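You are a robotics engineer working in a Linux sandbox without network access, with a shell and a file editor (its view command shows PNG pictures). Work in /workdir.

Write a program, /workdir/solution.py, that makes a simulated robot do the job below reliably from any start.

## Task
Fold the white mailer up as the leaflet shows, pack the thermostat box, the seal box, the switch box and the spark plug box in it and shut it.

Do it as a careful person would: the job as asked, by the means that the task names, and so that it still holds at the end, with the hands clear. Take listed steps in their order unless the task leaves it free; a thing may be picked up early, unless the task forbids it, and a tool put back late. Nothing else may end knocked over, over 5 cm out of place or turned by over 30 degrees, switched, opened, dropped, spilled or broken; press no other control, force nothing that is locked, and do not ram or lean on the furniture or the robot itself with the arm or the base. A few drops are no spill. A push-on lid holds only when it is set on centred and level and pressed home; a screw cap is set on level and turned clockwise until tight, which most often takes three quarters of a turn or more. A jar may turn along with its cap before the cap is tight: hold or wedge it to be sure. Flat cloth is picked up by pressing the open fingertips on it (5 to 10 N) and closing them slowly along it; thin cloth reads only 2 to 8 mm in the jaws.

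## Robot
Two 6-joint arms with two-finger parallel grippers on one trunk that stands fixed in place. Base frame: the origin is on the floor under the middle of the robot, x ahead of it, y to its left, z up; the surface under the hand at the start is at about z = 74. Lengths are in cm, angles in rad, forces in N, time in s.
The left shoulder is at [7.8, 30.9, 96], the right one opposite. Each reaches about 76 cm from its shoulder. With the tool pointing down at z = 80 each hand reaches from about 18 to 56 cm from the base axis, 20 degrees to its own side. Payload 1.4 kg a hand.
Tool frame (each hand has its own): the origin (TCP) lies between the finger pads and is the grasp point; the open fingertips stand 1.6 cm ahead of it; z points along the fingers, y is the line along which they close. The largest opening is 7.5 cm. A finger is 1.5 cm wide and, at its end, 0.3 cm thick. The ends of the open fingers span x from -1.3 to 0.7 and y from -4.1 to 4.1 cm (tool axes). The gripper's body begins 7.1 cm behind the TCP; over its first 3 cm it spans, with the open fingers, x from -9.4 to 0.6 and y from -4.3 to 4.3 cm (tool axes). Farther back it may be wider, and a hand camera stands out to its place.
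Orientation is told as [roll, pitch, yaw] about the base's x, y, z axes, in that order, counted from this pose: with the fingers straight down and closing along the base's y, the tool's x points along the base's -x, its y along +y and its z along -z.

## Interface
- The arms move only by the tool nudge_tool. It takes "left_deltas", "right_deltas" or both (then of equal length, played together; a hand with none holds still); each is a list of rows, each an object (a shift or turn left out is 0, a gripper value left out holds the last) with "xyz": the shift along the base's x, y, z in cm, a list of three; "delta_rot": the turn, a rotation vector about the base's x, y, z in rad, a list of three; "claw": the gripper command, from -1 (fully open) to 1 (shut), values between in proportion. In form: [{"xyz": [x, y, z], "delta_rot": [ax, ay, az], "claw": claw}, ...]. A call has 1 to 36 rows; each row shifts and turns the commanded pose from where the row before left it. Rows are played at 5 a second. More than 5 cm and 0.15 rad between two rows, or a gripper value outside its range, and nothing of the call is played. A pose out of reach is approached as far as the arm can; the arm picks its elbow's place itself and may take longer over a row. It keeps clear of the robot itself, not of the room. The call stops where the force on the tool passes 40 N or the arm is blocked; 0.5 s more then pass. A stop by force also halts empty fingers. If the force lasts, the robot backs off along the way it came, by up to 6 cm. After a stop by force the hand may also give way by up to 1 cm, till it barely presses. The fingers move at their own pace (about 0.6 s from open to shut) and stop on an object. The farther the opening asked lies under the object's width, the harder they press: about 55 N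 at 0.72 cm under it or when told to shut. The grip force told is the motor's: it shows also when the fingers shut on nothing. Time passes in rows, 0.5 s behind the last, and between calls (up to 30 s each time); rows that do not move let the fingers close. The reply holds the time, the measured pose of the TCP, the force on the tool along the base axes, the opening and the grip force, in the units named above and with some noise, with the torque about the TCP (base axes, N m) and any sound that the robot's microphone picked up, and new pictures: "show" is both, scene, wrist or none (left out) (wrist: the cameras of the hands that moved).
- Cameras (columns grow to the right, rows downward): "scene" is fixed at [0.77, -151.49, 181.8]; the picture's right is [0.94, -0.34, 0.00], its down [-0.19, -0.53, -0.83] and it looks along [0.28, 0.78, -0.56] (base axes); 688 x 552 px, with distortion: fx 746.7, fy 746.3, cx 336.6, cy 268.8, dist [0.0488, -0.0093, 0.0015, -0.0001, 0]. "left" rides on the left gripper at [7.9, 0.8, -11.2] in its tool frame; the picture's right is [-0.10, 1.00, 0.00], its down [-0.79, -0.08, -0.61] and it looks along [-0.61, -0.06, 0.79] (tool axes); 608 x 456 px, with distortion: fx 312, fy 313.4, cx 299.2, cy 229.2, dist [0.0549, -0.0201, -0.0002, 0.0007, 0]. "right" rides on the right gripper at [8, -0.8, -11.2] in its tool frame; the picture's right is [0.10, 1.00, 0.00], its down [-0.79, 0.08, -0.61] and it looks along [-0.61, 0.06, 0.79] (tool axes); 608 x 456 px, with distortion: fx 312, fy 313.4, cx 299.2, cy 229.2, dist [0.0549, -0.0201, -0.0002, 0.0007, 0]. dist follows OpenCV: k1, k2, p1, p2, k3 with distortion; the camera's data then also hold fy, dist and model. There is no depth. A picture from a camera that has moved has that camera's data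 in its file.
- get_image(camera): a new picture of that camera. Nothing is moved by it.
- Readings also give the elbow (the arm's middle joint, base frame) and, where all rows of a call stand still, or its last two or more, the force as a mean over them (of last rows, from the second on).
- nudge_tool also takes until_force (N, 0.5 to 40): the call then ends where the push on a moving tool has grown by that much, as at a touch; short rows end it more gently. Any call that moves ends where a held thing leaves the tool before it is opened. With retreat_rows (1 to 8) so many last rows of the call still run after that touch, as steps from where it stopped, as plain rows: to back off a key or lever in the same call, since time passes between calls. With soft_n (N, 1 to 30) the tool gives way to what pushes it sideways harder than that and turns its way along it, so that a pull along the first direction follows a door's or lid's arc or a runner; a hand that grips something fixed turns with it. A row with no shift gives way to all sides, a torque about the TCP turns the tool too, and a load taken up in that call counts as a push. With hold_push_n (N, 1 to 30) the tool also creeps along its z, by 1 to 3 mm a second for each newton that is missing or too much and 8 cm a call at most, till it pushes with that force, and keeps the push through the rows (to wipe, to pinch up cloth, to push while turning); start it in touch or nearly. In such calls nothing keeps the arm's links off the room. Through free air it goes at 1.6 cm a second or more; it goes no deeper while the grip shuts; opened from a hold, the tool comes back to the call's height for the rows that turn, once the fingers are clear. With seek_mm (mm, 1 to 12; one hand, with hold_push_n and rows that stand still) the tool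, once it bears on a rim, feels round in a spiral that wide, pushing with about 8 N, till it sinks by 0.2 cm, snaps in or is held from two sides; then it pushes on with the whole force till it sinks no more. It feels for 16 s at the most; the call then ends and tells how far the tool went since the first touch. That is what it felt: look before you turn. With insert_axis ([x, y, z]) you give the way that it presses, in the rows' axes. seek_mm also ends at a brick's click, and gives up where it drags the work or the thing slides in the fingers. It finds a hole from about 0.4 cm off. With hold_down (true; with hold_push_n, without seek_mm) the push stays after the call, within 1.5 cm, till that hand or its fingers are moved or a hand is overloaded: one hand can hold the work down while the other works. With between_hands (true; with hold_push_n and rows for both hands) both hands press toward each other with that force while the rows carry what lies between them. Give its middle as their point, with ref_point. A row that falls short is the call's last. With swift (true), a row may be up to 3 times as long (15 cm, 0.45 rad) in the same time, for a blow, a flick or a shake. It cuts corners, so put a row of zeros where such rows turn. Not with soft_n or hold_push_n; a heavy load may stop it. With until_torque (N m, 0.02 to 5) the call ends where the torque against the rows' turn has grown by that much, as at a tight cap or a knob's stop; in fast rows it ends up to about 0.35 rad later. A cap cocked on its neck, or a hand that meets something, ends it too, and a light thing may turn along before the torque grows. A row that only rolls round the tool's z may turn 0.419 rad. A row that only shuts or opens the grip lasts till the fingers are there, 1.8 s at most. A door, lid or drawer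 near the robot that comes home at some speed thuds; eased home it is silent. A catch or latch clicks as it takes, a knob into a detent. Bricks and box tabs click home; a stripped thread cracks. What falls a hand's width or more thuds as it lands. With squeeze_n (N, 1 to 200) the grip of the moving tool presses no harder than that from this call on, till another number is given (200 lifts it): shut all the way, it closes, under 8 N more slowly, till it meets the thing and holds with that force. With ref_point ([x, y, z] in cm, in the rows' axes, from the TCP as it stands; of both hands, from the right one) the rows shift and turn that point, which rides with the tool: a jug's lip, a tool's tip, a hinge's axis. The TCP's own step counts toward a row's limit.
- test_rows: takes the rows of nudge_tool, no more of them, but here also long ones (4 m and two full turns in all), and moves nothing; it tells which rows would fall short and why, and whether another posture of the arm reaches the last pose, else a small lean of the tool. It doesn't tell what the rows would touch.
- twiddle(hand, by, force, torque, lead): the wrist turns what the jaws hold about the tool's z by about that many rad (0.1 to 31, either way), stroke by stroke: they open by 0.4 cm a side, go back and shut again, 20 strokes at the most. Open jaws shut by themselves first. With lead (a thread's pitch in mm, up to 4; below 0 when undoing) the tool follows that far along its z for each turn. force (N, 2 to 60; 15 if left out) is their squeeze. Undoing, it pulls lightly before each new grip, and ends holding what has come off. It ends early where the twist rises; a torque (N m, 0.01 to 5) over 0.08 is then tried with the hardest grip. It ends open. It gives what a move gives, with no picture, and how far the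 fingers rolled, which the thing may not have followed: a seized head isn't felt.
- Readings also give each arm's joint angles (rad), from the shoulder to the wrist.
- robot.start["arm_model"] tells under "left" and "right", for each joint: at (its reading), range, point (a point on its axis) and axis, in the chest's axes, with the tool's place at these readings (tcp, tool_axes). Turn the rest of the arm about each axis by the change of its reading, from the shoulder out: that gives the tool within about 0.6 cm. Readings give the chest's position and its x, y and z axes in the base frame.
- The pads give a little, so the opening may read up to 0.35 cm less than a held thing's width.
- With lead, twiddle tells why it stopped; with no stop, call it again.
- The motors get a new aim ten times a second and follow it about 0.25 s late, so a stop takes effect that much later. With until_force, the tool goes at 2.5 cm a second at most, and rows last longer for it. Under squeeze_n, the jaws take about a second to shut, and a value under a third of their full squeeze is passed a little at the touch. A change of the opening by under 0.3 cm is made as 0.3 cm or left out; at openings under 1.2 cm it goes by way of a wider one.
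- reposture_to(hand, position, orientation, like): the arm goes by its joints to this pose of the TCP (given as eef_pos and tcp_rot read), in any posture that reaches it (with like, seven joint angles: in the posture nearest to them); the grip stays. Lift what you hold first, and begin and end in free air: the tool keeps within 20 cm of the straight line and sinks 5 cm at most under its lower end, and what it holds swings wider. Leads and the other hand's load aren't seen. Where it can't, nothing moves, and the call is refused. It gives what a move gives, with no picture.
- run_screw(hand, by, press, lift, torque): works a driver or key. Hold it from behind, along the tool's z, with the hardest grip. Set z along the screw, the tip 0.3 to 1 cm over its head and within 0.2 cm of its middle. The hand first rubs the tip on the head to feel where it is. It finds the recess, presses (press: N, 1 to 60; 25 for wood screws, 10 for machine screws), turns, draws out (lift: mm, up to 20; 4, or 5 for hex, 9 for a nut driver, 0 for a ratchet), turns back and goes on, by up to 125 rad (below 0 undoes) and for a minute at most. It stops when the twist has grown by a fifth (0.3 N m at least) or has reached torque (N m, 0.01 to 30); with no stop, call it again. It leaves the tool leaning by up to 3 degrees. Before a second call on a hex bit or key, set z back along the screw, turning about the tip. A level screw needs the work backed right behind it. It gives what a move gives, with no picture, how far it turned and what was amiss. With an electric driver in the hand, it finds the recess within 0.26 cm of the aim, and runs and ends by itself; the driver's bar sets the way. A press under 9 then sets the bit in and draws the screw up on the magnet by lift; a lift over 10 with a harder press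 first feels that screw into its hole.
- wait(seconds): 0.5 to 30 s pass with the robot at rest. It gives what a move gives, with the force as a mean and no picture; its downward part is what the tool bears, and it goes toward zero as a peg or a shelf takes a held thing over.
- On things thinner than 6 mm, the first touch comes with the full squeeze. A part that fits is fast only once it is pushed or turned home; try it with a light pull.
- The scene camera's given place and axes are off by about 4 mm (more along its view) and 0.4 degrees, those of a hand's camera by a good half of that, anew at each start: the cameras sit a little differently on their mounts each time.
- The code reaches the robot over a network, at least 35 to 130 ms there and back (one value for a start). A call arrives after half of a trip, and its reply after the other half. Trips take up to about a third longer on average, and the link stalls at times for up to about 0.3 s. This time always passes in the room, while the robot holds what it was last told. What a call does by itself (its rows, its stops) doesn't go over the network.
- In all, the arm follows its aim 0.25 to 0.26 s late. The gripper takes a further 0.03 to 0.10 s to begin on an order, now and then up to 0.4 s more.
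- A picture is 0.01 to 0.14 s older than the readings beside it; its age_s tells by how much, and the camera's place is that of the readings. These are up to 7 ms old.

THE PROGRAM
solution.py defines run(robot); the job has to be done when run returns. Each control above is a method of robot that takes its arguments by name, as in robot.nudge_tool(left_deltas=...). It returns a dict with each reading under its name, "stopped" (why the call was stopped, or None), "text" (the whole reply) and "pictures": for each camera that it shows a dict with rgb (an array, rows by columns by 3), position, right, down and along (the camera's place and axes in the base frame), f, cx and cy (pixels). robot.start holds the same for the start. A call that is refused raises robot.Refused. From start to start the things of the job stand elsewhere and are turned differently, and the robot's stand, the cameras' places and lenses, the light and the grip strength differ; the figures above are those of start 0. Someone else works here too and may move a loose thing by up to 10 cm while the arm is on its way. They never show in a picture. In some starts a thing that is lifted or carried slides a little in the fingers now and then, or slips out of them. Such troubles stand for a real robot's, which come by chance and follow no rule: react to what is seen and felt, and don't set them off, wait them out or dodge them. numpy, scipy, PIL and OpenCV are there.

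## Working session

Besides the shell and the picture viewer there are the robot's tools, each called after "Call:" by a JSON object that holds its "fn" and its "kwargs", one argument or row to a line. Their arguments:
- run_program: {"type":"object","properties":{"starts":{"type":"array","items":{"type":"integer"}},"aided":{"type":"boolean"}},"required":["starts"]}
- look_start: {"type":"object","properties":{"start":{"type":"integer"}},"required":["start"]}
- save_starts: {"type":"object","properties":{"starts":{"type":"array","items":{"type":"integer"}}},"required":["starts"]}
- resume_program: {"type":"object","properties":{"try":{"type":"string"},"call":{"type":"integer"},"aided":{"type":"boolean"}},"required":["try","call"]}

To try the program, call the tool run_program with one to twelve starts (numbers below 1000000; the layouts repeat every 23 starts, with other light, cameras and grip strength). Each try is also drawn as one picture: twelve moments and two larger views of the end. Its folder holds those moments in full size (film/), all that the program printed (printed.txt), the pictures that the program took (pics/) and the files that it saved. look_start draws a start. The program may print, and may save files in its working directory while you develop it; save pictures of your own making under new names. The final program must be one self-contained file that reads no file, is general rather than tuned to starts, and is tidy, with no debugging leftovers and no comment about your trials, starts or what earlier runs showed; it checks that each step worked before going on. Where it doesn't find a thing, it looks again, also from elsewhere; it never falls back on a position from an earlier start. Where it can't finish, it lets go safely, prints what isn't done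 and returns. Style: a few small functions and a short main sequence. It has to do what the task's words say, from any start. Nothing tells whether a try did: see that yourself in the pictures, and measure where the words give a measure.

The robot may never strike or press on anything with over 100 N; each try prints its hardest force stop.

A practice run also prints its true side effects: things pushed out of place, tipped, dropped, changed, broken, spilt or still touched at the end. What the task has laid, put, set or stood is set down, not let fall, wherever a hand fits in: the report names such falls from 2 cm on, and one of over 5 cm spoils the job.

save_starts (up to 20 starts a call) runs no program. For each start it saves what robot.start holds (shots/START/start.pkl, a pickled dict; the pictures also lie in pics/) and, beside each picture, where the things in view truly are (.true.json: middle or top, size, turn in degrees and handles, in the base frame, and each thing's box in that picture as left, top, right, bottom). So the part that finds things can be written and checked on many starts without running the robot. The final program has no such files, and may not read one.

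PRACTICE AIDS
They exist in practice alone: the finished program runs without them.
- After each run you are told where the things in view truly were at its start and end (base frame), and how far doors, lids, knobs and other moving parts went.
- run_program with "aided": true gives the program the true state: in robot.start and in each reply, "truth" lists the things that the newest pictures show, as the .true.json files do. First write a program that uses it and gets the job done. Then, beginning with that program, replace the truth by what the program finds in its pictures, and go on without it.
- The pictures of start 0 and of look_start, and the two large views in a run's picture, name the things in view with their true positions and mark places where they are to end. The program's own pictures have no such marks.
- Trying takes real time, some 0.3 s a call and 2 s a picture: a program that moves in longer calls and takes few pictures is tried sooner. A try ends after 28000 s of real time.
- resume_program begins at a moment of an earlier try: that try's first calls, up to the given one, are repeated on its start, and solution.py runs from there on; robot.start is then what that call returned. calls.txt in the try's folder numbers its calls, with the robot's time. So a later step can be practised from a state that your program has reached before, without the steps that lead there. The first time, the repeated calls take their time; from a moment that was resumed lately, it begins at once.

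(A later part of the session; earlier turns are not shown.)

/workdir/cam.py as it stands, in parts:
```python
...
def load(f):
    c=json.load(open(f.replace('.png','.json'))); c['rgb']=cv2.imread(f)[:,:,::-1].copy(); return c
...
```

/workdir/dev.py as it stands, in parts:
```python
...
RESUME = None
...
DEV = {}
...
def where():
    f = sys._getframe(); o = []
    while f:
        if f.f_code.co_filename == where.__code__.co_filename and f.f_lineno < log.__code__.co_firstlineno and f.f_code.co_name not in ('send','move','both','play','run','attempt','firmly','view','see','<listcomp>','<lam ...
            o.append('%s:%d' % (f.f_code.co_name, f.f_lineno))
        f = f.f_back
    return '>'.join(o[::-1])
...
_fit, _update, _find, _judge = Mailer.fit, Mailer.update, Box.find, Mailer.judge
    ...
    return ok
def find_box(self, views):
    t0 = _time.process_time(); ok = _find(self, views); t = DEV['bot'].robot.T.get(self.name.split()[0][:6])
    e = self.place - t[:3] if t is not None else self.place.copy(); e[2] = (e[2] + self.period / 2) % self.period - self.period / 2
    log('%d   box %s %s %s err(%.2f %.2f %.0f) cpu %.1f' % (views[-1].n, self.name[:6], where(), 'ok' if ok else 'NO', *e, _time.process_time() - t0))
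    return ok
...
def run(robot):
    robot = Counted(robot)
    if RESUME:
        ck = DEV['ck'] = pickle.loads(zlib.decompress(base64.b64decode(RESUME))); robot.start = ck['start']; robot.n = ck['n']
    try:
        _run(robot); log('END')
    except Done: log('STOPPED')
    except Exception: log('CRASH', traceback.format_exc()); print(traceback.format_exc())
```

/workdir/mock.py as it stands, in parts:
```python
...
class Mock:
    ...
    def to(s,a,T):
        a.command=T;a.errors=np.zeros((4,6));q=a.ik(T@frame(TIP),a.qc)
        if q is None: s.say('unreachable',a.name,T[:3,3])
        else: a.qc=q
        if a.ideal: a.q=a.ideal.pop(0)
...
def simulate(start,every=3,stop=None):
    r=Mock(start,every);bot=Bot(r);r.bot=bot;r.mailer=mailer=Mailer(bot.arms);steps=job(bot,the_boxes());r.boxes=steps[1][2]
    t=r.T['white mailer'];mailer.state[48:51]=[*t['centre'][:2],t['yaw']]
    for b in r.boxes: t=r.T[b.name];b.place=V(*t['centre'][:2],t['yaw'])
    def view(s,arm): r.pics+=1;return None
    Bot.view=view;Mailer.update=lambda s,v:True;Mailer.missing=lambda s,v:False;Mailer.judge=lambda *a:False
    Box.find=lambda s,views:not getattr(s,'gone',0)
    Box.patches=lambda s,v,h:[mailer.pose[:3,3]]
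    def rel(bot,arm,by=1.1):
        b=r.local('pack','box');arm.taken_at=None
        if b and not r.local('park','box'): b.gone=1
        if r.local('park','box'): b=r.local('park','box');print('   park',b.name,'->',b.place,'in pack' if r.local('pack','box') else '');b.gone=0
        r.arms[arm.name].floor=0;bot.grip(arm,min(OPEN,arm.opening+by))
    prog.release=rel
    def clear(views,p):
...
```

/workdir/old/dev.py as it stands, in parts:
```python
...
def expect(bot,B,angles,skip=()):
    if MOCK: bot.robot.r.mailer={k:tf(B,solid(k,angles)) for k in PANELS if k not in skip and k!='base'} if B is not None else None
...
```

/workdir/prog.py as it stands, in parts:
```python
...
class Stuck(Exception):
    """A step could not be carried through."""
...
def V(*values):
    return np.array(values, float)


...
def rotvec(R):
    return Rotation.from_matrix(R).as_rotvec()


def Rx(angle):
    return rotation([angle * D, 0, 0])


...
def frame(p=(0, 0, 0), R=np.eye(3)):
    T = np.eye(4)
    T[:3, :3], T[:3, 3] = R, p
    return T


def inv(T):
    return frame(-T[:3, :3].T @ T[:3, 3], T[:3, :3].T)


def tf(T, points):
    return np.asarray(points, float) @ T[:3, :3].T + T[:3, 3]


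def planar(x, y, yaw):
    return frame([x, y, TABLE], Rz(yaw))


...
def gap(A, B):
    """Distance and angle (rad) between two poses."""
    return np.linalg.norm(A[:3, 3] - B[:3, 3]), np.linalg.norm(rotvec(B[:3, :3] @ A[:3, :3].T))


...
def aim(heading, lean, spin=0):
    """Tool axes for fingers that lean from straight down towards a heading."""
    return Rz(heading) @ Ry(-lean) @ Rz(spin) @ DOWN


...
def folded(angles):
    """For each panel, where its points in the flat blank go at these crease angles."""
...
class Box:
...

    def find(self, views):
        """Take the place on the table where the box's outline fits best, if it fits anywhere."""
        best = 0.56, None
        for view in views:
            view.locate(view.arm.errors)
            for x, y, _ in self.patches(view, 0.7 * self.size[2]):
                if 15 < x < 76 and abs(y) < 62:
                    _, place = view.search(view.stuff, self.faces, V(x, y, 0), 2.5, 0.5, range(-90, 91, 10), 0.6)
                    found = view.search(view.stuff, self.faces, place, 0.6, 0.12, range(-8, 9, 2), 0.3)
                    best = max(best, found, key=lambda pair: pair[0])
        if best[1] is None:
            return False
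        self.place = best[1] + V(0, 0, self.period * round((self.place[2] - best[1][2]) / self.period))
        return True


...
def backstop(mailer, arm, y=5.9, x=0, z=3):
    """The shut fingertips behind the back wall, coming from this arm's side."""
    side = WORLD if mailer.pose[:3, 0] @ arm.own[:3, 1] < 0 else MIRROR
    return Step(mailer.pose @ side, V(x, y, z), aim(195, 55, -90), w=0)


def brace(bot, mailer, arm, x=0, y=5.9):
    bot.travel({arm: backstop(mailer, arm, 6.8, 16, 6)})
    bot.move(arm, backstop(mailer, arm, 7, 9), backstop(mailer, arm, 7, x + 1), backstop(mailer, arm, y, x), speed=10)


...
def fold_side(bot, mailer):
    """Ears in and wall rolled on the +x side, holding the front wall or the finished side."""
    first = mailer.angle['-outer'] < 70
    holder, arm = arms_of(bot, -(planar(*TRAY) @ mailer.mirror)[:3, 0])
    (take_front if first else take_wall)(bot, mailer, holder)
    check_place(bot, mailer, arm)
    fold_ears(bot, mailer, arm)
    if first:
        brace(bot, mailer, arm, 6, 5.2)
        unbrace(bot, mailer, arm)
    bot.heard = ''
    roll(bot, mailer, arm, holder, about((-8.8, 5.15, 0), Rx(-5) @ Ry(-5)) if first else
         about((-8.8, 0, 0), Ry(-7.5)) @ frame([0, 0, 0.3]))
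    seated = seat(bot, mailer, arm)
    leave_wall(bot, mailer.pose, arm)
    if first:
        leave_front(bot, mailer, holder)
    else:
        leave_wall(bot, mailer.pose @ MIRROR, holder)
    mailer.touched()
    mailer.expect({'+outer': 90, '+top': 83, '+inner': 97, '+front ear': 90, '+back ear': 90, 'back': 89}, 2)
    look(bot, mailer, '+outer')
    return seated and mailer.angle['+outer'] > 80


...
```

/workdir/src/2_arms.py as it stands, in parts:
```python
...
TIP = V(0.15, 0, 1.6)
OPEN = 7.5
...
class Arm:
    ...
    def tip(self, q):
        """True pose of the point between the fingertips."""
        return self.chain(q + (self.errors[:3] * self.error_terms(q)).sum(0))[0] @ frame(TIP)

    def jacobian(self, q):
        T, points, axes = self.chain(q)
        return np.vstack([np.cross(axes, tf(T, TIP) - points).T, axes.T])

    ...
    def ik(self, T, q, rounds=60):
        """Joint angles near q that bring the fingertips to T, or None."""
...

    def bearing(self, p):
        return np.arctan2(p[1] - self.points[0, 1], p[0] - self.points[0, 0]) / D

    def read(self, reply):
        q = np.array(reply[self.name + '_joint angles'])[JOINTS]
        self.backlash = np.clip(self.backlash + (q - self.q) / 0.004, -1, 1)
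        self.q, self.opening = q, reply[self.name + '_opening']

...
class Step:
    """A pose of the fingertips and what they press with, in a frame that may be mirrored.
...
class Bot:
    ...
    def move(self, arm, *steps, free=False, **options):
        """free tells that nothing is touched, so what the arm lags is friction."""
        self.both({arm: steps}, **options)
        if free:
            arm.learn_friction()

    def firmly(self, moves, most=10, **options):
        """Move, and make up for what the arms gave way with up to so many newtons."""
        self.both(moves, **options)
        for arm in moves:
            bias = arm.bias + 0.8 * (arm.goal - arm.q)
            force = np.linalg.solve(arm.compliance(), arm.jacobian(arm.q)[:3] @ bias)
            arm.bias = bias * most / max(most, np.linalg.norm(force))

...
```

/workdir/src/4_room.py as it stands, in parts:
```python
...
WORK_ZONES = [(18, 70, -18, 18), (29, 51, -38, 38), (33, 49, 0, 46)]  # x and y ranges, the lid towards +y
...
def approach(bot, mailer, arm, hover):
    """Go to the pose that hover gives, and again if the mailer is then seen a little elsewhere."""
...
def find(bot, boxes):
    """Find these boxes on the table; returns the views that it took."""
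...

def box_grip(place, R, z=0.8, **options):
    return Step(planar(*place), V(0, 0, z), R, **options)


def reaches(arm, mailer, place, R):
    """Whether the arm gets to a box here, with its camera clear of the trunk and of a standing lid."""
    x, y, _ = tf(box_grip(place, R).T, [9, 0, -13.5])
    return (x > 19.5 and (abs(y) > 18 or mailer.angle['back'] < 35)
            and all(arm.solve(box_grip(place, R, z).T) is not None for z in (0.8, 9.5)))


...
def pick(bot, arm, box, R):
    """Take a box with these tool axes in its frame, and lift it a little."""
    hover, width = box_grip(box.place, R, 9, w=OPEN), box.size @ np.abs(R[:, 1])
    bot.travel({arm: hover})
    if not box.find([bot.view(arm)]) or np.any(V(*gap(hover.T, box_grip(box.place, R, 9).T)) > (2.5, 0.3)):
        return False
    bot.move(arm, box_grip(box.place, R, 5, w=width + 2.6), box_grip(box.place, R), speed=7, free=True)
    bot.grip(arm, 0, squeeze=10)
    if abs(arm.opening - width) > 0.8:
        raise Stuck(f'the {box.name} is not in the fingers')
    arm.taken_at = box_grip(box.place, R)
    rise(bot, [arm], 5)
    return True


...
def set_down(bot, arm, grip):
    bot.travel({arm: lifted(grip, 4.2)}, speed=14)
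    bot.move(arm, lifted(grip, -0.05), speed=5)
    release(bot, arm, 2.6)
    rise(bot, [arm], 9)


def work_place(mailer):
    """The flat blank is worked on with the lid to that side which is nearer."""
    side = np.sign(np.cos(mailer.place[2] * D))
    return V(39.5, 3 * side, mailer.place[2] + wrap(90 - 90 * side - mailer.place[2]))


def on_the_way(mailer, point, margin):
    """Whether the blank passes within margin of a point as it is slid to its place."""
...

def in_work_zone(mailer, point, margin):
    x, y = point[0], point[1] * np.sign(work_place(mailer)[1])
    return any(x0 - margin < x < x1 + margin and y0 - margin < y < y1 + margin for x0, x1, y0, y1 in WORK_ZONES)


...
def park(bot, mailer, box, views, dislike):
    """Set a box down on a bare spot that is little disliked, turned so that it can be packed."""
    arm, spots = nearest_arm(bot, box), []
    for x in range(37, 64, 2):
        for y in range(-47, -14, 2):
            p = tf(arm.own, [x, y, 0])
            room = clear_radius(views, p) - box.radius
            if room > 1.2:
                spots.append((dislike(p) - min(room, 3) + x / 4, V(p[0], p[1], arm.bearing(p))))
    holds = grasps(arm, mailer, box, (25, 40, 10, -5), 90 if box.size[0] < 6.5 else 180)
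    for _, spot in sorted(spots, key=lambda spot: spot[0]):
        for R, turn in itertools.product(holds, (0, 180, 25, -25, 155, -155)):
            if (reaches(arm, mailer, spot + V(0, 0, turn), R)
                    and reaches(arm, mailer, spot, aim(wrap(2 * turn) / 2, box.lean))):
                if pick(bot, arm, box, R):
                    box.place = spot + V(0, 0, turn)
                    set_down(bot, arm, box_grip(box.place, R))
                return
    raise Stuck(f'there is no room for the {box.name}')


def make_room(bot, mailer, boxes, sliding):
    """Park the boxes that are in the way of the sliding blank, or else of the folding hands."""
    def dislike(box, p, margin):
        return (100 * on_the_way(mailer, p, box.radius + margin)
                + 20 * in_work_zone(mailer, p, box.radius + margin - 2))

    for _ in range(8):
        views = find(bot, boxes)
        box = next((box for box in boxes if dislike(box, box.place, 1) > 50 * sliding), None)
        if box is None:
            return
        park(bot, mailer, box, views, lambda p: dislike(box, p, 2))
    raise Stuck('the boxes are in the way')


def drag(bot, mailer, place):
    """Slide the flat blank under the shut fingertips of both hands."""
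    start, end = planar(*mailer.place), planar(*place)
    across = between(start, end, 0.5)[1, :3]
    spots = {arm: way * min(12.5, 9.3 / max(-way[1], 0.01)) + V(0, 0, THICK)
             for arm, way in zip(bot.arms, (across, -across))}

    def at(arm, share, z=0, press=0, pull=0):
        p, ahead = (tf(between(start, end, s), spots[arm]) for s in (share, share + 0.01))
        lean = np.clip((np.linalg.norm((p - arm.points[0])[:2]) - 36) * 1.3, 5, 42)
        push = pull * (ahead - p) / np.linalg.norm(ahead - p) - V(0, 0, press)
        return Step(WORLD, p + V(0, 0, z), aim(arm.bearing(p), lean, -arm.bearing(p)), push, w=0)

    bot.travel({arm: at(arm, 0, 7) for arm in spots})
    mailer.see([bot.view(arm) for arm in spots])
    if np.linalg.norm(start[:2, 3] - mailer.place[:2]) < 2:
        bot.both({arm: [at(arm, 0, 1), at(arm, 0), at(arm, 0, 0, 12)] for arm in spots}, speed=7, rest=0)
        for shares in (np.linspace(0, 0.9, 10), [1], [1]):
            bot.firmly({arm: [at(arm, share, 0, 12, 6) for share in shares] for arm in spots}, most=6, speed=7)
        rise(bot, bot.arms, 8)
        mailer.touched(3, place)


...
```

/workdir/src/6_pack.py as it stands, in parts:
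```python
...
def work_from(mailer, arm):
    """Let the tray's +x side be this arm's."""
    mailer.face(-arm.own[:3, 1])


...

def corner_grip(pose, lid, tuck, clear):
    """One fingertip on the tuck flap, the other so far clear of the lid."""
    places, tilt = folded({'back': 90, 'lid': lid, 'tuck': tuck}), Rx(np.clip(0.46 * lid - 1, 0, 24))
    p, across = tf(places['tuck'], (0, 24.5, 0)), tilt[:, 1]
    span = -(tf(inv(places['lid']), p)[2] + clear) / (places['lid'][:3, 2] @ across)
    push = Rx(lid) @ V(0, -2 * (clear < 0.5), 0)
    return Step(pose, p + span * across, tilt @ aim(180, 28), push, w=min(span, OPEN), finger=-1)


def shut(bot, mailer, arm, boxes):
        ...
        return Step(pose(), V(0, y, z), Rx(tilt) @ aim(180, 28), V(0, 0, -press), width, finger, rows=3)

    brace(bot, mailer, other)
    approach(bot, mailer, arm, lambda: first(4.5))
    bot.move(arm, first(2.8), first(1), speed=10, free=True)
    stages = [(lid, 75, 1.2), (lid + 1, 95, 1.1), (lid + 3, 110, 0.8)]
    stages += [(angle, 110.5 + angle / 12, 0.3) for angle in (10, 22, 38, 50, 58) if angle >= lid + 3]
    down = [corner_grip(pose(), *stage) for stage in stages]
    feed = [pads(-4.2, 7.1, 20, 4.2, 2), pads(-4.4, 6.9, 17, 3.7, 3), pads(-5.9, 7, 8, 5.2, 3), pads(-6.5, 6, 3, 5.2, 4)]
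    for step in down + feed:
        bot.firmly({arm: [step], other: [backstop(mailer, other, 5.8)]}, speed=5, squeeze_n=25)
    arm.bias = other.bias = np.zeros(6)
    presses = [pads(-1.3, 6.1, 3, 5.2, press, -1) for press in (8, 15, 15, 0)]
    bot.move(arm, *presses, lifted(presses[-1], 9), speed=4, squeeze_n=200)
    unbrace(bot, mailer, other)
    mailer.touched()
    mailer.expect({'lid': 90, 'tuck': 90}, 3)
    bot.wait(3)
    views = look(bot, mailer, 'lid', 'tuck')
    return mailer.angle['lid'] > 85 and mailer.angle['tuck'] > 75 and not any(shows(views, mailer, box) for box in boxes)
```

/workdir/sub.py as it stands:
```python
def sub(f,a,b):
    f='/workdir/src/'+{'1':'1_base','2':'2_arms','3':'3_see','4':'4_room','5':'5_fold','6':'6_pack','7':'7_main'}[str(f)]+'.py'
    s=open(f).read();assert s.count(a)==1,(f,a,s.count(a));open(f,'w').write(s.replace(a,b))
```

View /tmp/a.png

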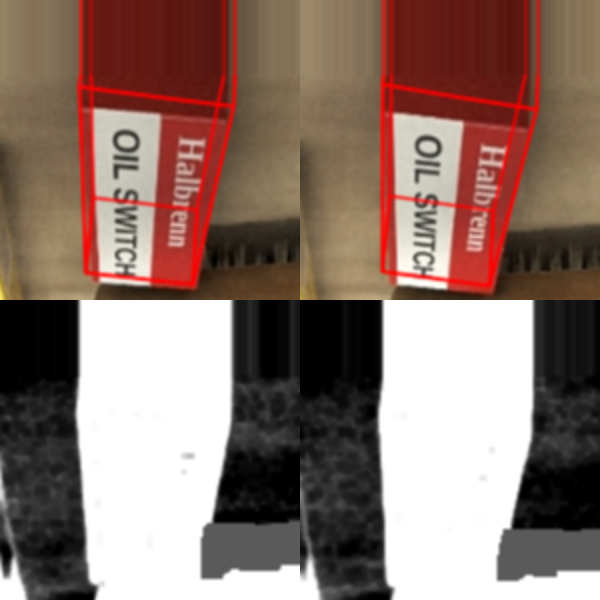

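```bash
cd /workdir && python3 - <<'E'
from sub import sub
s=open('src/2_arms.py').read()
a=s.index('    def ik(');b=s.index('    def bearing')
s=s[:a]+'''    def ik(self, T, q, slack=0.12):
        """Joint angles near q that bring the fingertips to T, leaning by slack (rad) at most; or None."""
        weights, low, high = V(0.2, 0.2, 0.2, 1, 1, 1), self.low + 0.04, self.high - 0.04
        for _ in range(40):
            now = self.tip(q)
            error = np.r_[T[:3, 3] - now[:3, 3], rotvec(T[:3, :3] @ now[:3, :3].T)] * weights
            J, free = self.jacobian(q) * weights[:, None], np.ones(6, bool)
            for _ in range(2):
                step = np.linalg.solve((J * free).T @ (J * free) + 1e-3 * np.eye(6), (J * free).T @ error)
                free &= np.where(step > 0, q < high, q > low)
            if np.abs(step).max() < 1e-4:
                break
            q = np.clip(q + step * min(1, 0.4 / np.abs(step).max()), low, high)
        return q if np.all(V(*gap(self.tip(q), T)) < (0.3, slack)) else None

    def solve(self, T, slack=0.12):
        bearing = -self.bearing(T[:3, 3]) * D
        for seed in [self.goal] + [V(bearing, 0.5, 1.4, 1, 1.57, roll) for roll in (0, -1.6, 1.6)]:
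            q = self.ik(T, seed, slack)
            if q is not None:
                return q
        return None

'''+s[b:]
open('src/2_arms.py','w').write(s)
sub(3,'''    def find(self, views):''','''    def find(self, views, least=0.56):''')
sub(3,"best = 0.56, None","best = least, None")
sub(4,'''def box_grip(place, R, z=0.8, **options):
    return Step(planar(*place), V(0, 0, z), R, **options)
''','''def box_grip(place, R, z=0.8, back=0, **options):
    return Step(planar(*place), V(0, 0, z) - back * R[:, 2] * (1, 1, 0), R, **options)
''')
sub(4,"all(arm.solve(box_grip(place, R, z).T) is not None for z in (0.8, 9.5)))",
"all(arm.solve(box_grip(place, R, *where).T, 0.02) is not None for where in ((0.8, 0), (9.5, 0), (9, 7))))")
sub(4,"hover, width = box_grip(box.place, R, 9, w=OPEN)","hover, width = box_grip(box.place, R, 9, 7, w=OPEN)")
sub(4,"""    if not box.find([bot.view(arm)]) or np.any(V(*gap(hover.T, box_grip(box.place, R, 9).T)) > (2.5, 0.3)):""",
"""    if not box.find([bot.view(arm)], 0.42) or np.any(V(*gap(hover.T, box_grip(box.place, R, 9, 7).T)) > (2.5, 0.3)):""")
sub(4,"box_grip(box.place, R, 5, w=width + 2.6)","box_grip(box.place, R, 5, 1, w=width + 2.6)")
sub(4,'''def in_work_zone(mailer, point, margin):
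    x, y = point[0], point[1] * np.sign(work_place(mailer)[1])
    return any(x0 - margin < x < x1 + margin and y0 - margin < y < y1 + margin for x0, x1, y0, y1 in WORK_ZONES)
''','''def depth_in_work_zone(mailer, point, margin):
    x, y = point[0], point[1] * np.sign(work_place(mailer)[1])
    return max(0, *(min(x - x0, x1 - x, y - y0, y1 - y) + margin for x0, x1, y0, y1 in WORK_ZONES))
''')
sub(4,'''                if pick(bot, arm, box, R):
                    box.place = spot + V(0, 0, turn)
                    set_down(bot, arm, box_grip(box.place, R))
                return
''','''                if not pick(bot, arm, box, R):
                    return False
                box.place = spot + V(0, 0, turn)
                set_down(bot, arm, box_grip(box.place, R))
                return True
''')
s=open('src/4_room.py').read()
a=s.index('def make_room');b=s.index('def drag(')
s=s[:a]+'''def make_room(bot, mailer, boxes, sliding):
    """Park the boxes that are in the way of the sliding blank, or else, once, of the folding hands."""
    def dislike(box, p, margin):
        depth = depth_in_work_zone(mailer, p, box.radius + margin - 2)
        return 100 * on_the_way(mailer, p, box.radius + margin) + min(45, 8 * (depth > 0) + 5 * depth)

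    borne = dict.fromkeys(boxes, 50 * sliding)
    for _ in range(8):
        views = find(bot, boxes)
        box = next((box for box in boxes if dislike(box, box.place, 1) > borne[box]), None)
        if box is None:
            return
        if park(bot, mailer, box, views, lambda p: dislike(box, p, 2)):
            borne[box] = 50
    raise Stuck('the boxes are in the way')


'''+s[b:]
open('src/4_room.py','w').write(s)
sub(5,"""    mailer.expect({'+outer': 90, '+top': 83, '+inner': 97, '+front ear': 90, '+back ear': 90, 'back': 89}, 2)
""","""    mailer.expect({'+outer': 89.5, '+top': 83, '+inner': 97, '+front ear': 89.5, '+back ear': 89.5,
                   'back': 89.5, 'front': 89.5}, 0.3 if seated else 4)
""")
s=open('src/6_pack.py').read()
a=s.index('def corner_grip');b=s.index('    feed = [')
s=s[:a]+'''def corner_grip(pose, lid, tuck, out, clear):
    """One fingertip on the tuck flap, so far out from its crease, and the other so far clear of the lid."""
    places, tilt = folded({'back': 90, 'lid': lid, 'tuck': tuck}), Rx(np.clip(0.46 * lid - 1, 0, 24))
    p, across = tf(places['tuck'], (0, 20.91 + out, 0)), tilt[:, 1]
    span = -(tf(inv(places['lid']), p)[2] + clear) / (places['lid'][:3, 2] @ across)
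    push = Rx(lid) @ V(0, -2 * (clear < 0.5), 0)
    return Step(pose, p + span * across, tilt @ aim(180, 28), push, w=min(span, OPEN), finger=-1)


def shut(bot, mailer, arm, boxes):
    """Bring the lid down with the tuck flap bent in, feed that behind the front wall and press."""
    other, lid = bot.other(arm), min(mailer.angle['lid'], 55) * (mailer.angle['lid'] > 12)
    work_from(mailer, arm)

    def pose():
        return mailer.pose @ frame([0, -0.4, -0.3])

    def first(away):
        return corner_grip(pose() @ frame(Rx(lid / 2) @ V(0, 0, away)), lid, 55, 2.6, 2.2)

    def pads(y, z, tilt, width, press, finger=1):
        return Step(pose(), V(0, y, z), Rx(tilt) @ aim(180, 28), V(0, 0, -press), width, finger, rows=3)

    def follow(steps):
        for step in steps:
            bot.firmly({arm: [step], other: [backstop(mailer, other, 5.8)]}, speed=5, squeeze_n=25)

    brace(bot, mailer, other)
    approach(bot, mailer, arm, lambda: first(5))
    bot.move(arm, first(3.5), first(2), speed=10, free=True)
    follow([corner_grip(pose(), lid + more, tuck, out, clear)
            for more, tuck, out, clear in ((0, 75, 2.3, 2.1), (1, 98, 2.3, 2), (3, 114, 2.8, 1.5), (4, 112, 3.4, 0.8))])
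    if arm.tip(arm.q)[2, 3] > arm.tip(arm.goal)[2, 3] + 1.2:
        raise Stuck('the fingers do not get round the top of the lid')
    down = [corner_grip(pose(), angle, 110.5 + angle / 12, 3.6, 0.3) for angle in (10, 22, 38, 50, 58) if angle >= lid + 3]
'''+s[b:]
s=s.replace("""    for step in down + feed:
        bot.firmly({arm: [step], other: [backstop(mailer, other, 5.8)]}, speed=5, squeeze_n=25)
""","""    follow(down + feed)
""")
open('src/6_pack.py','w').write(s)
s=open('dev.py').read().replace("def find_box(self, views):","def find_box(self, views, *a):").replace("ok = _find(self, views);","ok = _find(self, views, *a);");open('dev.py','w').write(s)
s=open('mock.py').read().replace("Box.find=lambda s,views:","Box.find=lambda s,views,*a:").replace("q=a.ik(T@frame(TIP),a.qc)","q=a.ik(T@frame(TIP),a.qc,.05)");open('mock.py','w').write(s)
E
./build && EVERY=4 python3 mock.py 4 2>&1 | cut -c1-210 | grep -v 'park:\|peel:\|sweep:' | head -30; for s in 0 3; do grep '^## 14' runs/059_start$s/log.txt; done
```

```text
   park switch box -> [ 53.  -47.  -19.9] 
   park seal box -> [37.  47.  28.8] 
   park thermostat box -> [47.  43.  17.6] 
   park spark plug box -> [ 57.  -37.  172.2] 
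   [fold_side:1305, brace:1222] {l +wing: (0.1, f3+1)}
   not ok shut the lid
start 4 time 736 calls 332 pics 120 place [ 40.5   0.  -90. ]
## 14 shut the lid (call 529)
## 14 shut the lid (call 593)
```

```bash
cd /workdir && python3 - <<'E'
s=open('build').read()
s=s.replace("ck=pickle.load(open(cks[0],'rb'));print('call',ck['n'])","ck=[pickle.load(open(c,'rb')) for c in cks];print('calls',[c['n'] for c in ck])");open('build','w').write(s)
s=open('dev.py').read()
s=s.replace("ck = DEV['ck'] = pickle.loads(zlib.decompress(base64.b64decode(RESUME)));","ck = DEV['ck'] = min(pickle.loads(zlib.decompress(base64.b64decode(RESUME))), key=lambda c: sum(np.abs(np.array(c['reply'][k]) - robot.start[k]).sum() for k in ('left_joint angles', 'right_joint angles')) + abs(c['reply']['clock'] - robot.start['clock']) / 100);")
open('dev.py','w').write(s)
E
STOP='' CK="runs/059_start0/ck14.pkl runs/059_start1/ck14.pkl runs/059_start3/ck14.pkl runs/059_start6/ck14.pkl" ./build dev
```

```text
calls [529, 516, 593, 533]
```

Call:
{"fn": "resume_program", "kwargs": {
  "try": "059_start3",
  "call": 593,
  "aided": true
}}

```text
start 3: the program ran to its end; ended at 1002 s after 27 calls; force stops 1, the hardest at 40 N; side effects: none; picture: runs/060_start3/film.png
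truly, at the start (base frame, cm): white mailer middle [49.9, 5.4, 74.1], turned 110.0 degrees; thermostat box middle [52.1, 24.6, 75.3], turned -96.0 degrees; white mailer inside top [49.5, 5.3, 74.3], turned 110.0 degrees; seal box middle [62.4, 26.3, 74.9], turned -100.0 degrees; switch box middle [37.8, -17.3, 75.3], turned 65.0 degrees; spark plug box middle [51.7, -38.8, 75.1], turned -155.0 degrees; white mailer left lid wing middle [38.3, -9.3, 74.1], turned to 0.0 degrees (shut 90.0, open 0.0); white mailer left back ear middle [46.2, -7.4, 74.1], turned to 0.0 degrees (shut 90.0, open 0.0); white mailer tuck flap middle [27.9, -2.6, 74.1], turned to -0.0 degrees (shut 90.0, open 0.0); white mailer lid middle [34.9, -0.1, 74.1], turned to -0.0 degrees (shut 90.0, open 0.0); white mailer left inner wall middle [56.1, -11.6, 74.1], turned to -0.0 degrees (shut 90.0, open 0.0); white mailer left wall top middle [55.1, -8.6, 74.1], turned to -0.0 degrees (shut 90.0, open 0.0); white mailer back wall middle [42.3, 2.7, 74.1], turned to -0.0 degrees (shut 90.0, open 0.0); white mailer left outer wall middle [53.9, -5.6, 74.1], turned to -0.0 degrees (shut 90.0, open 0.0); white mailer right lid wing middle [31.5, 9.1, 74.1], turned to 0.0 degrees (shut 90.0, open 0.0); white mailer left front ear middle [61.0, -1.9, 74.1], turned to -0.0 degrees (shut 90.0, open 0.0)
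truly, at the end (base frame, cm): white mailer left wall top middle [41.2, 9.4, 80.0], turned to 83.1 degrees (shut 90.0, open 0.0); white mailer right wall top middle [40.4, -7.6, 80.0], turned to 81.1 degrees (shut 90.0, open 0.0); white mailer left outer wall middle [41.2, 9.7, 77.1], turned to 89.6 degrees (shut 90.0, open 0.0); white mailer left lid wing middle [41.3, 8.4, 77.6], turned to 93.8 degrees (shut 90.0, open 0.0); white mailer left inner wall middle [41.2, 9.0, 77.2], turned to 96.1 degrees (shut 90.0, open 0.0); white mailer right outer wall middle [40.4, -8.0, 77.1], turned to 89.6 degrees (shut 90.0, open 0.0); white mailer right inner wall middle [40.4, -7.3, 77.2], turned to 98.1 degrees (shut 90.0, open 0.0); white mailer right lid wing middle [40.5, -6.6, 77.6], turned to 96.8 degrees (shut 90.0, open 0.0); white mailer lid middle [40.8, 0.9, 79.7], turned to 91.3 degrees (shut 90.0, open 0.0); white mailer front wall middle [35.6, 1.1, 77.0], turned to 89.1 degrees (shut 90.0, open 0.0); white mailer tuck flap middle [35.9, 1.1, 77.0], turned to 88.3 degrees (shut 90.0, open 0.0); white mailer back wall middle [45.9, 0.6, 77.1], turned to 91.3 degrees (shut 90.0, open 0.0); nail brush middle [60.9, -40.0, 75.7], turned -85.0 degrees
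truly, parts that move: white mailer left lid wing turns from 90 (shut) to 0 (open) degrees: 0 at the start, -1.5 to 164.2 on the way, 93.8 at the end; white mailer left back ear turns from 90 (shut) to 0 (open) degrees: 0 at the start, -52.4 to 144.9 on the way, 89.5 at the end; white mailer tuck flap turns from 90 (shut) to 0 (open) degrees: -0 at the start, -0 to 132.5 on the way, 88.3 at the end; white mailer lid turns from 90 (shut) to 0 (open) degrees: -0 at the start, -12.4 to 91.3 on the way, 91.3 at the end; white mailer left inner wall turns from 90 (shut) to 0 (open) degrees: -0 at the start, -0 to 110.7 on the way, 96.1 at the end; white mailer left wall top turns from 90 (shut) to 0 (open) degrees: -0 at the start, -0 to 98.5 on the way, 83.1 at the end; white mailer back wall turns from 90 (shut) to 0 (open) degrees: -0 at the start, -0.1 to 153.2 on the way, 91.3 at the end; white mailer left outer wall turns from 90 (shut) to 0 (open) degrees: -0 at the start, -0 to 90.4 on the way, 89.6 at the end
```

```bash
cd /workdir && ./LS 060 3 '^## 14' 'NOT OK\|STUCK' | sed -E 's/ R\([^|]*\|/ |/' | sed -n '4,30p' | sed 's/shut>//' | cut -c1-125
```

```text
596 approach>travel L(0.2 4.8 22.4)e(0.2 -0.1 0.1)F(3 -6 -3)o4.39
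597   see l approach>check_place:832 0.80 ok err(-1.07 -0.85 -0.6) sd 0.16 +wing 101/94
598 shut:1452 L(-0.0 4.9 19.4)e(-0.0 0.0 0.2)F(-2 7 2)o4.39
599 follow:1448 L(0.1 4.6 17.1)e(0.1 -0.2 0.8)F(-1 5 4)o4.39 | T=70 
600 follow:1448 L(0.0 4.4 16.2)e(0.0 -0.1 0.8)F(-1 4 5)o4.42 | T=90 
601 follow:1448 L(0.0 3.7 14.9)e(0.0 -0.2 0.4)F(-1 3 6)o4.42 | T=112 Lid=8 
602 follow:1448 L(-0.0 3.4 14.6)e(-0.0 0.4 0.3)F(-1 3 6)o4.12 | T=119 
603 follow:1448 L(-0.2 1.3 12.9)e(-0.2 -0.5 -0.9)F(-1 4 3)o3.84 | T=124 Lid=12 
604 follow:1448 L(-0.1 0.2 12.5)e(-0.1 -0.1 -0.3)F(-2 3 4)o3.84 | M(41.1 0.8 -93 z0.1 t0) Lid=19 
605 follow:1448 L(-0.1 -1.1 11.2)e(-0.1 0.2 0.3)F(-0 2 4)o3.91 | Lid=31 
606 follow:1448 L(-0.1 -2.0 9.6)e(-0.1 0.0 0.2)F(-1 2 4)o4.26 | Lid=44 
607 follow:1448 L(-0.0 -2.1 8.0)e(-0.0 0.0 -0.2)F(1 -2 7)o4.60 | Lid=56 
608 follow:1448 L(0.0 -2.1 7.9)e(0.0 0.6 0.4)F(3 -4 5)o4.26 | Lid=60 
609 follow:1448 L(-0.3 -2.2 7.8)e(-0.3 0.8 0.6)F(2 -2 3)o3.70 | T=132 Lid=65 >>row 4 the held thing 
610 follow:1448 L(-0.2 -2.3 7.7)e(-0.2 0.7 0.5)F(1 -4 7)o3.70 R(0.1 5.7 2.9)e(-0.0 0.1 -0.1)F(-1 -7 2)o0.00
611 follow:1448 L(-0.2 -3.1 6.9)e(-0.2 0.6 -0.2)F(1 -2 4)o5.22 | T=104 Lid=75 
612 follow:1448 L(0.0 -3.8 5.9)e(0.0 0.5 0.1)F(-0 -1 4)o5.17 | M(40.8 0.9 -93 z0.1 t0) T=91 Lid=89
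613 shut:1462 L(0.4 -4.4 14.6)e(0.4 -0.1 -0.1)F(0 0 -1)o5.15
614 unbrace:1227 R(-14.9 7.0 6.7)e(0.1 0.2 -0.3)F(0 0 -2)o0.00
615 wait
619   see l look:822 0.85 ok err(-1.40 -0.79 -0.4) sd 0.18 +wing 101/94
620   see r look:822 0.92 ok err(-1.34 -0.73 -0.6) sd 0.14 +wing 101/94
END
```

```bash
cd /workdir; ls; wc -l src/*; cat build; cat S; cat LS
```

```text
L
LS
S
__pycache__
bak
build
bx.py
cam.py
crop.py
dev.py
ev.py
hf.py
lg
lk.py
mk
mock.py
old
pics
prog.py
replay.py
runs
shape.py
shots
show_truth.py
solution.py
src
start0
sub.py
t1.py
t2.py
t3.py
v1
x1.py
  165 src/1_base.py
  294 src/2_arms.py
  328 src/3_see.py
  240 src/4_room.py
  291 src/5_fold.py
  146 src/6_pack.py
   99 src/7_main.py
 1563 total
#!/bin/bash
# ./build            -> prog.py only;  ./build final -> solution.py;  [CK=...] [STOP=name] ./build dev -> solution.py with dev wrapper
python3 - <<'PY'
import glob
open('prog.py','w').write('\n\n\n'.join(open(f).read().strip('\n') for f in sorted(glob.glob('src/[1-9]*.py')))+'\n')
PY
python3 -m py_compile prog.py || exit 1
[ "$1" = final ] && cp prog.py solution.py
if [ "$1" = dev ]; then cat prog.py dev.py $EXTRA > solution.py; echo "STOP='$STOP'" >> solution.py
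python3 - <<'PY'
import os,pickle,base64,zlib
cks=os.environ.get('CK','').split()
if cks:
    ck=[pickle.load(open(c,'rb')) for c in cks];print('calls',[c['n'] for c in ck])
    open('solution.py','a').write("RESUME='%s'\n"%base64.b64encode(zlib.compress(pickle.dumps(ck))).decode())
PY
python3 -m py_compile solution.py; fi
#!/bin/bash
# ./S run : summary of each start
for d in runs/$1_start*; do echo "== $d $(grep -o '^[0-9]* t[0-9]*' $d/log.txt | tail -1) peels $(grep -c 'peel:[0-9]*>wait' $d/log.txt) drags $(grep -c 'drag:[0-9]*>approach:[0-9]*>travel' $d/log.txt)"; grep -E '^(##|STUCK|NOT OK|  JUDGE|CRASH|END|STOPPED)|see . .* NO err|>>' $d/log.txt | grep -v "heard: click'\]$" | awk '/^##/{h=$0;next}{if(h)print h;h="";print}' | sed -E 's/ [LR]\([^|]*\|//; s/ cpu [0-9.]+//' | cut -c1-${W:-200} | head -${N:-14}; done
#!/bin/bash
# compact log without boxes
W=400 ./L "$@" | sed -E 's/ (thermo|seal|switch|spark)\([^)]*\)//g; s/>>\[.stopped in (row [0-9]+)[^:]*: (.{24}).*/>>\1 \2/; s/:[0-9]+>/>/g' | cut -c1-${C:-150}
```

```bash
cd /workdir; cat src/7_main*; cat src/6_pack*
```

```text
# ---------------------------------------------------------------- the job

def let_go(bot, arm):
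    """Put back a box that is held, or let go of the card, and draw the hand back along its fingers."""
    arm.bias = np.zeros(6)
    bot.move(arm, here(arm), rest=0)
    if arm.taken_at is not None:
        rise(bot, [arm], 9.5)
        set_down(bot, arm, arm.taken_at)
    elif arm.opening > 0.1:
        release(bot, arm, 2)
    tip = arm.tip(arm.goal)
    for back in (16, 12, 8, 4):
        away = Step(WORLD, tf(tip, [0, 0, -back]) + V(0, 0, back / 8), tip[:3, :3])
        if away.T[2, 3] < TABLE + 27 and arm.ik(away.T, arm.goal) is not None:
            return bot.move(arm, away, speed=8, rest=0)


def back_off(bot):
    for arm in bot.arms:
        with suppress(Stuck):
            let_go(bot, arm)


def put_in_place(bot, mailer, boxes):
    """Bring the mailer back if it has been moved, in the way that its state allows."""
    def off(place):
        return np.any(V(*gap(planar(*place), planar(*mailer.place))) > (2.8, 9 * D))

    if max(mailer.angle['+outer'], mailer.angle['-outer']) > 70:
        if off(TRAY) and mailer.angle['lid'] < 30:
            mirror = mailer.mirror
            work_from(mailer, bot.right)
            take_front(bot, mailer, bot.left)
            leave_front(bot, mailer, bot.left)
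            mailer.face((planar(*mailer.place) @ mirror)[:3, 0])
            look(bot, mailer)
    elif off(work_place(mailer)) and mailer.angle['back'] < 35:
        position(bot, mailer, boxes)
    elif off(work_place(mailer)) and mailer.angle['front'] < 70:
        arm = arms_of(bot, mailer.pose[:3, 1])[0]
        mailer.face(V(-1, 0, 0))
        take_tuck(bot, mailer, arm)
        bot.move(arm, here(arm), rest=0)
        mailer.touched(1, work_place(mailer))
        bot.move(arm, tuck_grip(mailer), speed=6)
        leave_tuck(bot, mailer, arm)
        look(bot, mailer)


def attempt(bot, mailer, boxes, step, *arguments):
    """Repeat a step until it tells that it worked."""
    trouble = 'it did not come out right'
    for count in range(4):
        bot.retrying = count > 0
        try:
            if step not in (survey, position):
                put_in_place(bot, mailer, boxes)
            if step(bot, mailer, *arguments) in (None, True):
                return
        except Stuck as error:
            trouble = error
            back_off(bot)
            mailer.touched(1)
            look(bot, mailer)
    raise Stuck(trouble)


def other_side(bot, mailer):
    mailer.face(-mailer.pose[:3, 0])


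def the_boxes():
    return [
        Box('thermostat box', (5.6, 5.2, 2.6), lambda blue, green: blue > 0.45, (3.4, 3.4, 0.5, 0.3)),
        Box('switch box', (5.8, 3.2, 2.6), lambda blue, green: (green < -0.14) & (blue < -0.1), (3, 3, 0.5, 0.3)),
        Box('seal box', (6, 4, 1.8), lambda blue, green: (green > 0.13) & (blue > 0), (4.4, 4.4, 0.5, 2.9)),
        Box('spark plug box', (8.5, 2.3, 2.3), lambda blue, green: (blue < -0.25) & (green > 0.06), (2.9, 2.3, 0.5, 2.9), 20)]


def job(bot, boxes):
    return [('find the mailer', survey), ('make room', position, boxes),
            ('fold the back wall', fold_back), ('fold the front wall', fold_front),
            ('fold the first side', fold_side), ('turn to the other side', other_side), ('fold the second side', fold_side),
            *[(f'pack the {box.name}', pack, box) for box in boxes],
            ('fold the left wing', fold_wing, bot.left), ('fold the right wing', fold_wing, bot.right),
            ('fold the tuck flap', fold_tuck, bot.left), ('shut the lid', shut, bot.left, boxes)]


def run(robot):
    bot, boxes = Bot(robot), the_boxes()
    mailer, steps = Mailer(bot.arms), job(bot, boxes)
    try:
        while steps:
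            attempt(bot, mailer, boxes, *steps[0][1:])
            steps.pop(0)
    except (Stuck, robot.Refused) as error:
        back_off(bot)
        print(f'Stopped: {error}. Not done:', ', '.join(step[0] for step in steps))
# ---------------------------------------------------------------- packing and shutting

def work_from(mailer, arm):
    """Let the tray's +x side be this arm's."""
    mailer.face(-arm.own[:3, 1])


def shows(views, mailer, box):
    """Whether a box is seen inside the tray."""
    points = [tf(inv(mailer.pose), p) for view in views for p in box.patches(view, box.spot[3] + box.size[2])]
    return any(abs(x) < 8 and abs(y) < 5 for x, y, _ in points)


def fetch(bot, mailer, box):
    """Take a box as it is to be held in the tray; one that lies awkwardly is first set down anew."""
    for _ in range(4):
        views = find(bot, [box])
        arm = nearest_arm(bot, box)
        holds = grasps(arm, mailer, box, [box.lean], box.period)
        if not holds:
            park(bot, mailer, box, views, lambda p: 100 * (abs(p[1]) < 27))
        elif pick(bot, arm, box, holds[0]):
            return arm
    raise Stuck(f'the {box.name} cannot be taken')


def pack(bot, mailer, box):
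    """Set a box down at its spot in the tray, on the side of the arm that brings it."""
    arm = fetch(bot, mailer, box)
    work_from(mailer, arm)
    entry, x, y, z = box.spot

    def at(*p):
        return Step(mailer.pose, V(*p), Rx(17) @ aim(180, box.lean) if box.lean < 30 else aim(90, box.lean))

    bot.travel({arm: at(21, -4, 5)}, speed=14)
    bot.move(arm, at(17, -4, 5), at(15, -4, 9.5), speed=10, free=True)
    check_place(bot, mailer, arm)
    bot.move(arm, at(entry, -2, 9.5), at(entry, y - 0.5, 8), at(entry, y, z + 1.6), speed=10, free=True)
    bot.settle(arm)
    bot.move(arm, at(x, y, z + 1.4), at(x, y, z + 0.75 + 0.3 * (box.lean < 30)), speed=4)
    release(bot, arm)
    bot.move(arm, at(x, y - 1.5, 9), at(x + 6, -6, 12), speed=12, rest=0)
    mailer.touched(0.2)
    return shows(look(bot, mailer), mailer, box)


def tuck_grip(mailer, out=1.6, tuck=None, lid=None, **options):
    """The fingers on both faces of the tuck flap, so far out from its crease."""
    angles = mailer.angle | {name: angle for name, angle in (('tuck', tuck), ('lid', lid)) if angle is not None}
    slope = angles['back'] - 90 + angles['lid'] + angles['tuck']
    return Step(mailer.pose, tf(folded(angles)['tuck'], (2.5, 20.91 + out, 0.15)), Rx(slope) @ aim(180, 28), **options)


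def take_tuck(bot, mailer, arm):
    """Grip the tuck flap from the +x side and press the tray down by it."""
    approach(bot, mailer, arm, lambda: tuck_grip(mailer, 9, w=5))
    bot.move(arm, tuck_grip(mailer), speed=7, free=True)
    bot.grip(arm, 0, squeeze=40)
    if not 0.1 < arm.opening < 0.6:
        raise Stuck('the tuck flap is not in the fingers')
    bot.move(arm, tuck_grip(mailer, push=(0, 0, -10), rows=3))
    mailer.touched(0.3)


def leave_tuck(bot, mailer, arm):
    bot.move(arm, here(arm), rest=0)
    bot.grip(arm, 4)
    bot.move(arm, tuck_grip(mailer, 9), speed=12, rest=0)


def fold_wing(bot, mailer, arm):
    holder = bot.other(arm)
    work_from(mailer, holder)
    take_tuck(bot, mailer, holder)
    work_from(mailer, arm)
    fold_in(bot, mailer, arm, '+wing', 16, lambda share: aim(168 - 38 * share, 62, 14 - 10 * share), -22, 162)
    work_from(mailer, holder)
    leave_tuck(bot, mailer, holder)
    work_from(mailer, arm)
    look(bot, mailer, '+wing')
    return mailer.angle['+wing'] > 78


def fold_tuck(bot, mailer, arm):
    work_from(mailer, arm)
    take_tuck(bot, mailer, arm)
    brace(bot, mailer, bot.other(arm))
    bot.move(arm, *[tuck_grip(mailer, tuck=t, lid=-11 * t / 94, push=(0, 0, -4), twist=(14, 0, 0))
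                    for t in (30, 45, 60, 75, 85, 94)], speed=10)
    bot.wait(2)
    mailer.expect({'tuck': 54, 'lid': 0}, 6)
    bot.move(arm, tuck_grip(mailer, tuck=75), tuck_grip(mailer), speed=12)
    leave_tuck(bot, mailer, arm)
    unbrace(bot, mailer, bot.other(arm))
    mailer.touched()
    look(bot, mailer, 'tuck')
    return mailer.angle['tuck'] > 40


def corner_grip(pose, lid, tuck, out, clear):
    """One fingertip on the tuck flap, so far out from its crease, and the other so far clear of the lid."""
    places, tilt = folded({'back': 90, 'lid': lid, 'tuck': tuck}), Rx(np.clip(0.46 * lid - 1, 0, 24))
    p, across = tf(places['tuck'], (0, 20.91 + out, 0)), tilt[:, 1]
    span = -(tf(inv(places['lid']), p)[2] + clear) / (places['lid'][:3, 2] @ across)
    push = Rx(lid) @ V(0, -2 * (clear < 0.5), 0)
    return Step(pose, p + span * across, tilt @ aim(180, 28), push, w=min(span, OPEN), finger=-1)


def shut(bot, mailer, arm, boxes):
    """Bring the lid down with the tuck flap bent in, feed that behind the front wall and press."""
    other, lid = bot.other(arm), min(mailer.angle['lid'], 55) * (mailer.angle['lid'] > 12)
    work_from(mailer, arm)

    def pose():
        return mailer.pose @ frame([0, -0.4, -0.3])

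    def first(away):
        return corner_grip(pose() @ frame(Rx(lid / 2) @ V(0, 0, away)), lid, 55, 2.6, 2.2)

    def pads(y, z, tilt, width, press, finger=1):
        return Step(pose(), V(0, y, z), Rx(tilt) @ aim(180, 28), V(0, 0, -press), width, finger, rows=3)

    def follow(steps):
        for step in steps:
            bot.firmly({arm: [step], other: [backstop(mailer, other, 5.8)]}, speed=5, squeeze_n=25)

    brace(bot, mailer, other)
    approach(bot, mailer, arm, lambda: first(5))
    bot.move(arm, first(3.5), first(2), speed=10, free=True)
    follow([corner_grip(pose(), lid + more, tuck, out, clear)
            for more, tuck, out, clear in ((0, 75, 2.3, 2.1), (1, 98, 2.3, 2), (3, 114, 2.8, 1.5), (4, 112, 3.4, 0.8))])
    if arm.tip(arm.q)[2, 3] > arm.tip(arm.goal)[2, 3] + 1.2:
        raise Stuck('the fingers do not get round the top of the lid')
    down = [corner_grip(pose(), angle, 110.5 + angle / 12, 3.6, 0.3) for angle in (10, 22, 38, 50, 58) if angle >= lid + 3]
    feed = [pads(-4.2, 7.1, 20, 4.2, 2), pads(-4.4, 6.9, 17, 3.7, 3), pads(-5.9, 7, 8, 5.2, 3), pads(-6.5, 6, 3, 5.2, 4)]
    follow(down + feed)
    arm.bias = other.bias = np.zeros(6)
    presses = [pads(-1.3, 6.1, 3, 5.2, press, -1) for press in (8, 15, 15, 0)]
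    bot.move(arm, *presses, lifted(presses[-1], 9), speed=4, squeeze_n=200)
    unbrace(bot, mailer, other)
    mailer.touched()
    mailer.expect({'lid': 90, 'tuck': 90}, 3)
    bot.wait(3)
    views = look(bot, mailer, 'lid', 'tuck')
    return mailer.angle['lid'] > 85 and mailer.angle['tuck'] > 75 and not any(shows(views, mailer, box) for box in boxes)
```

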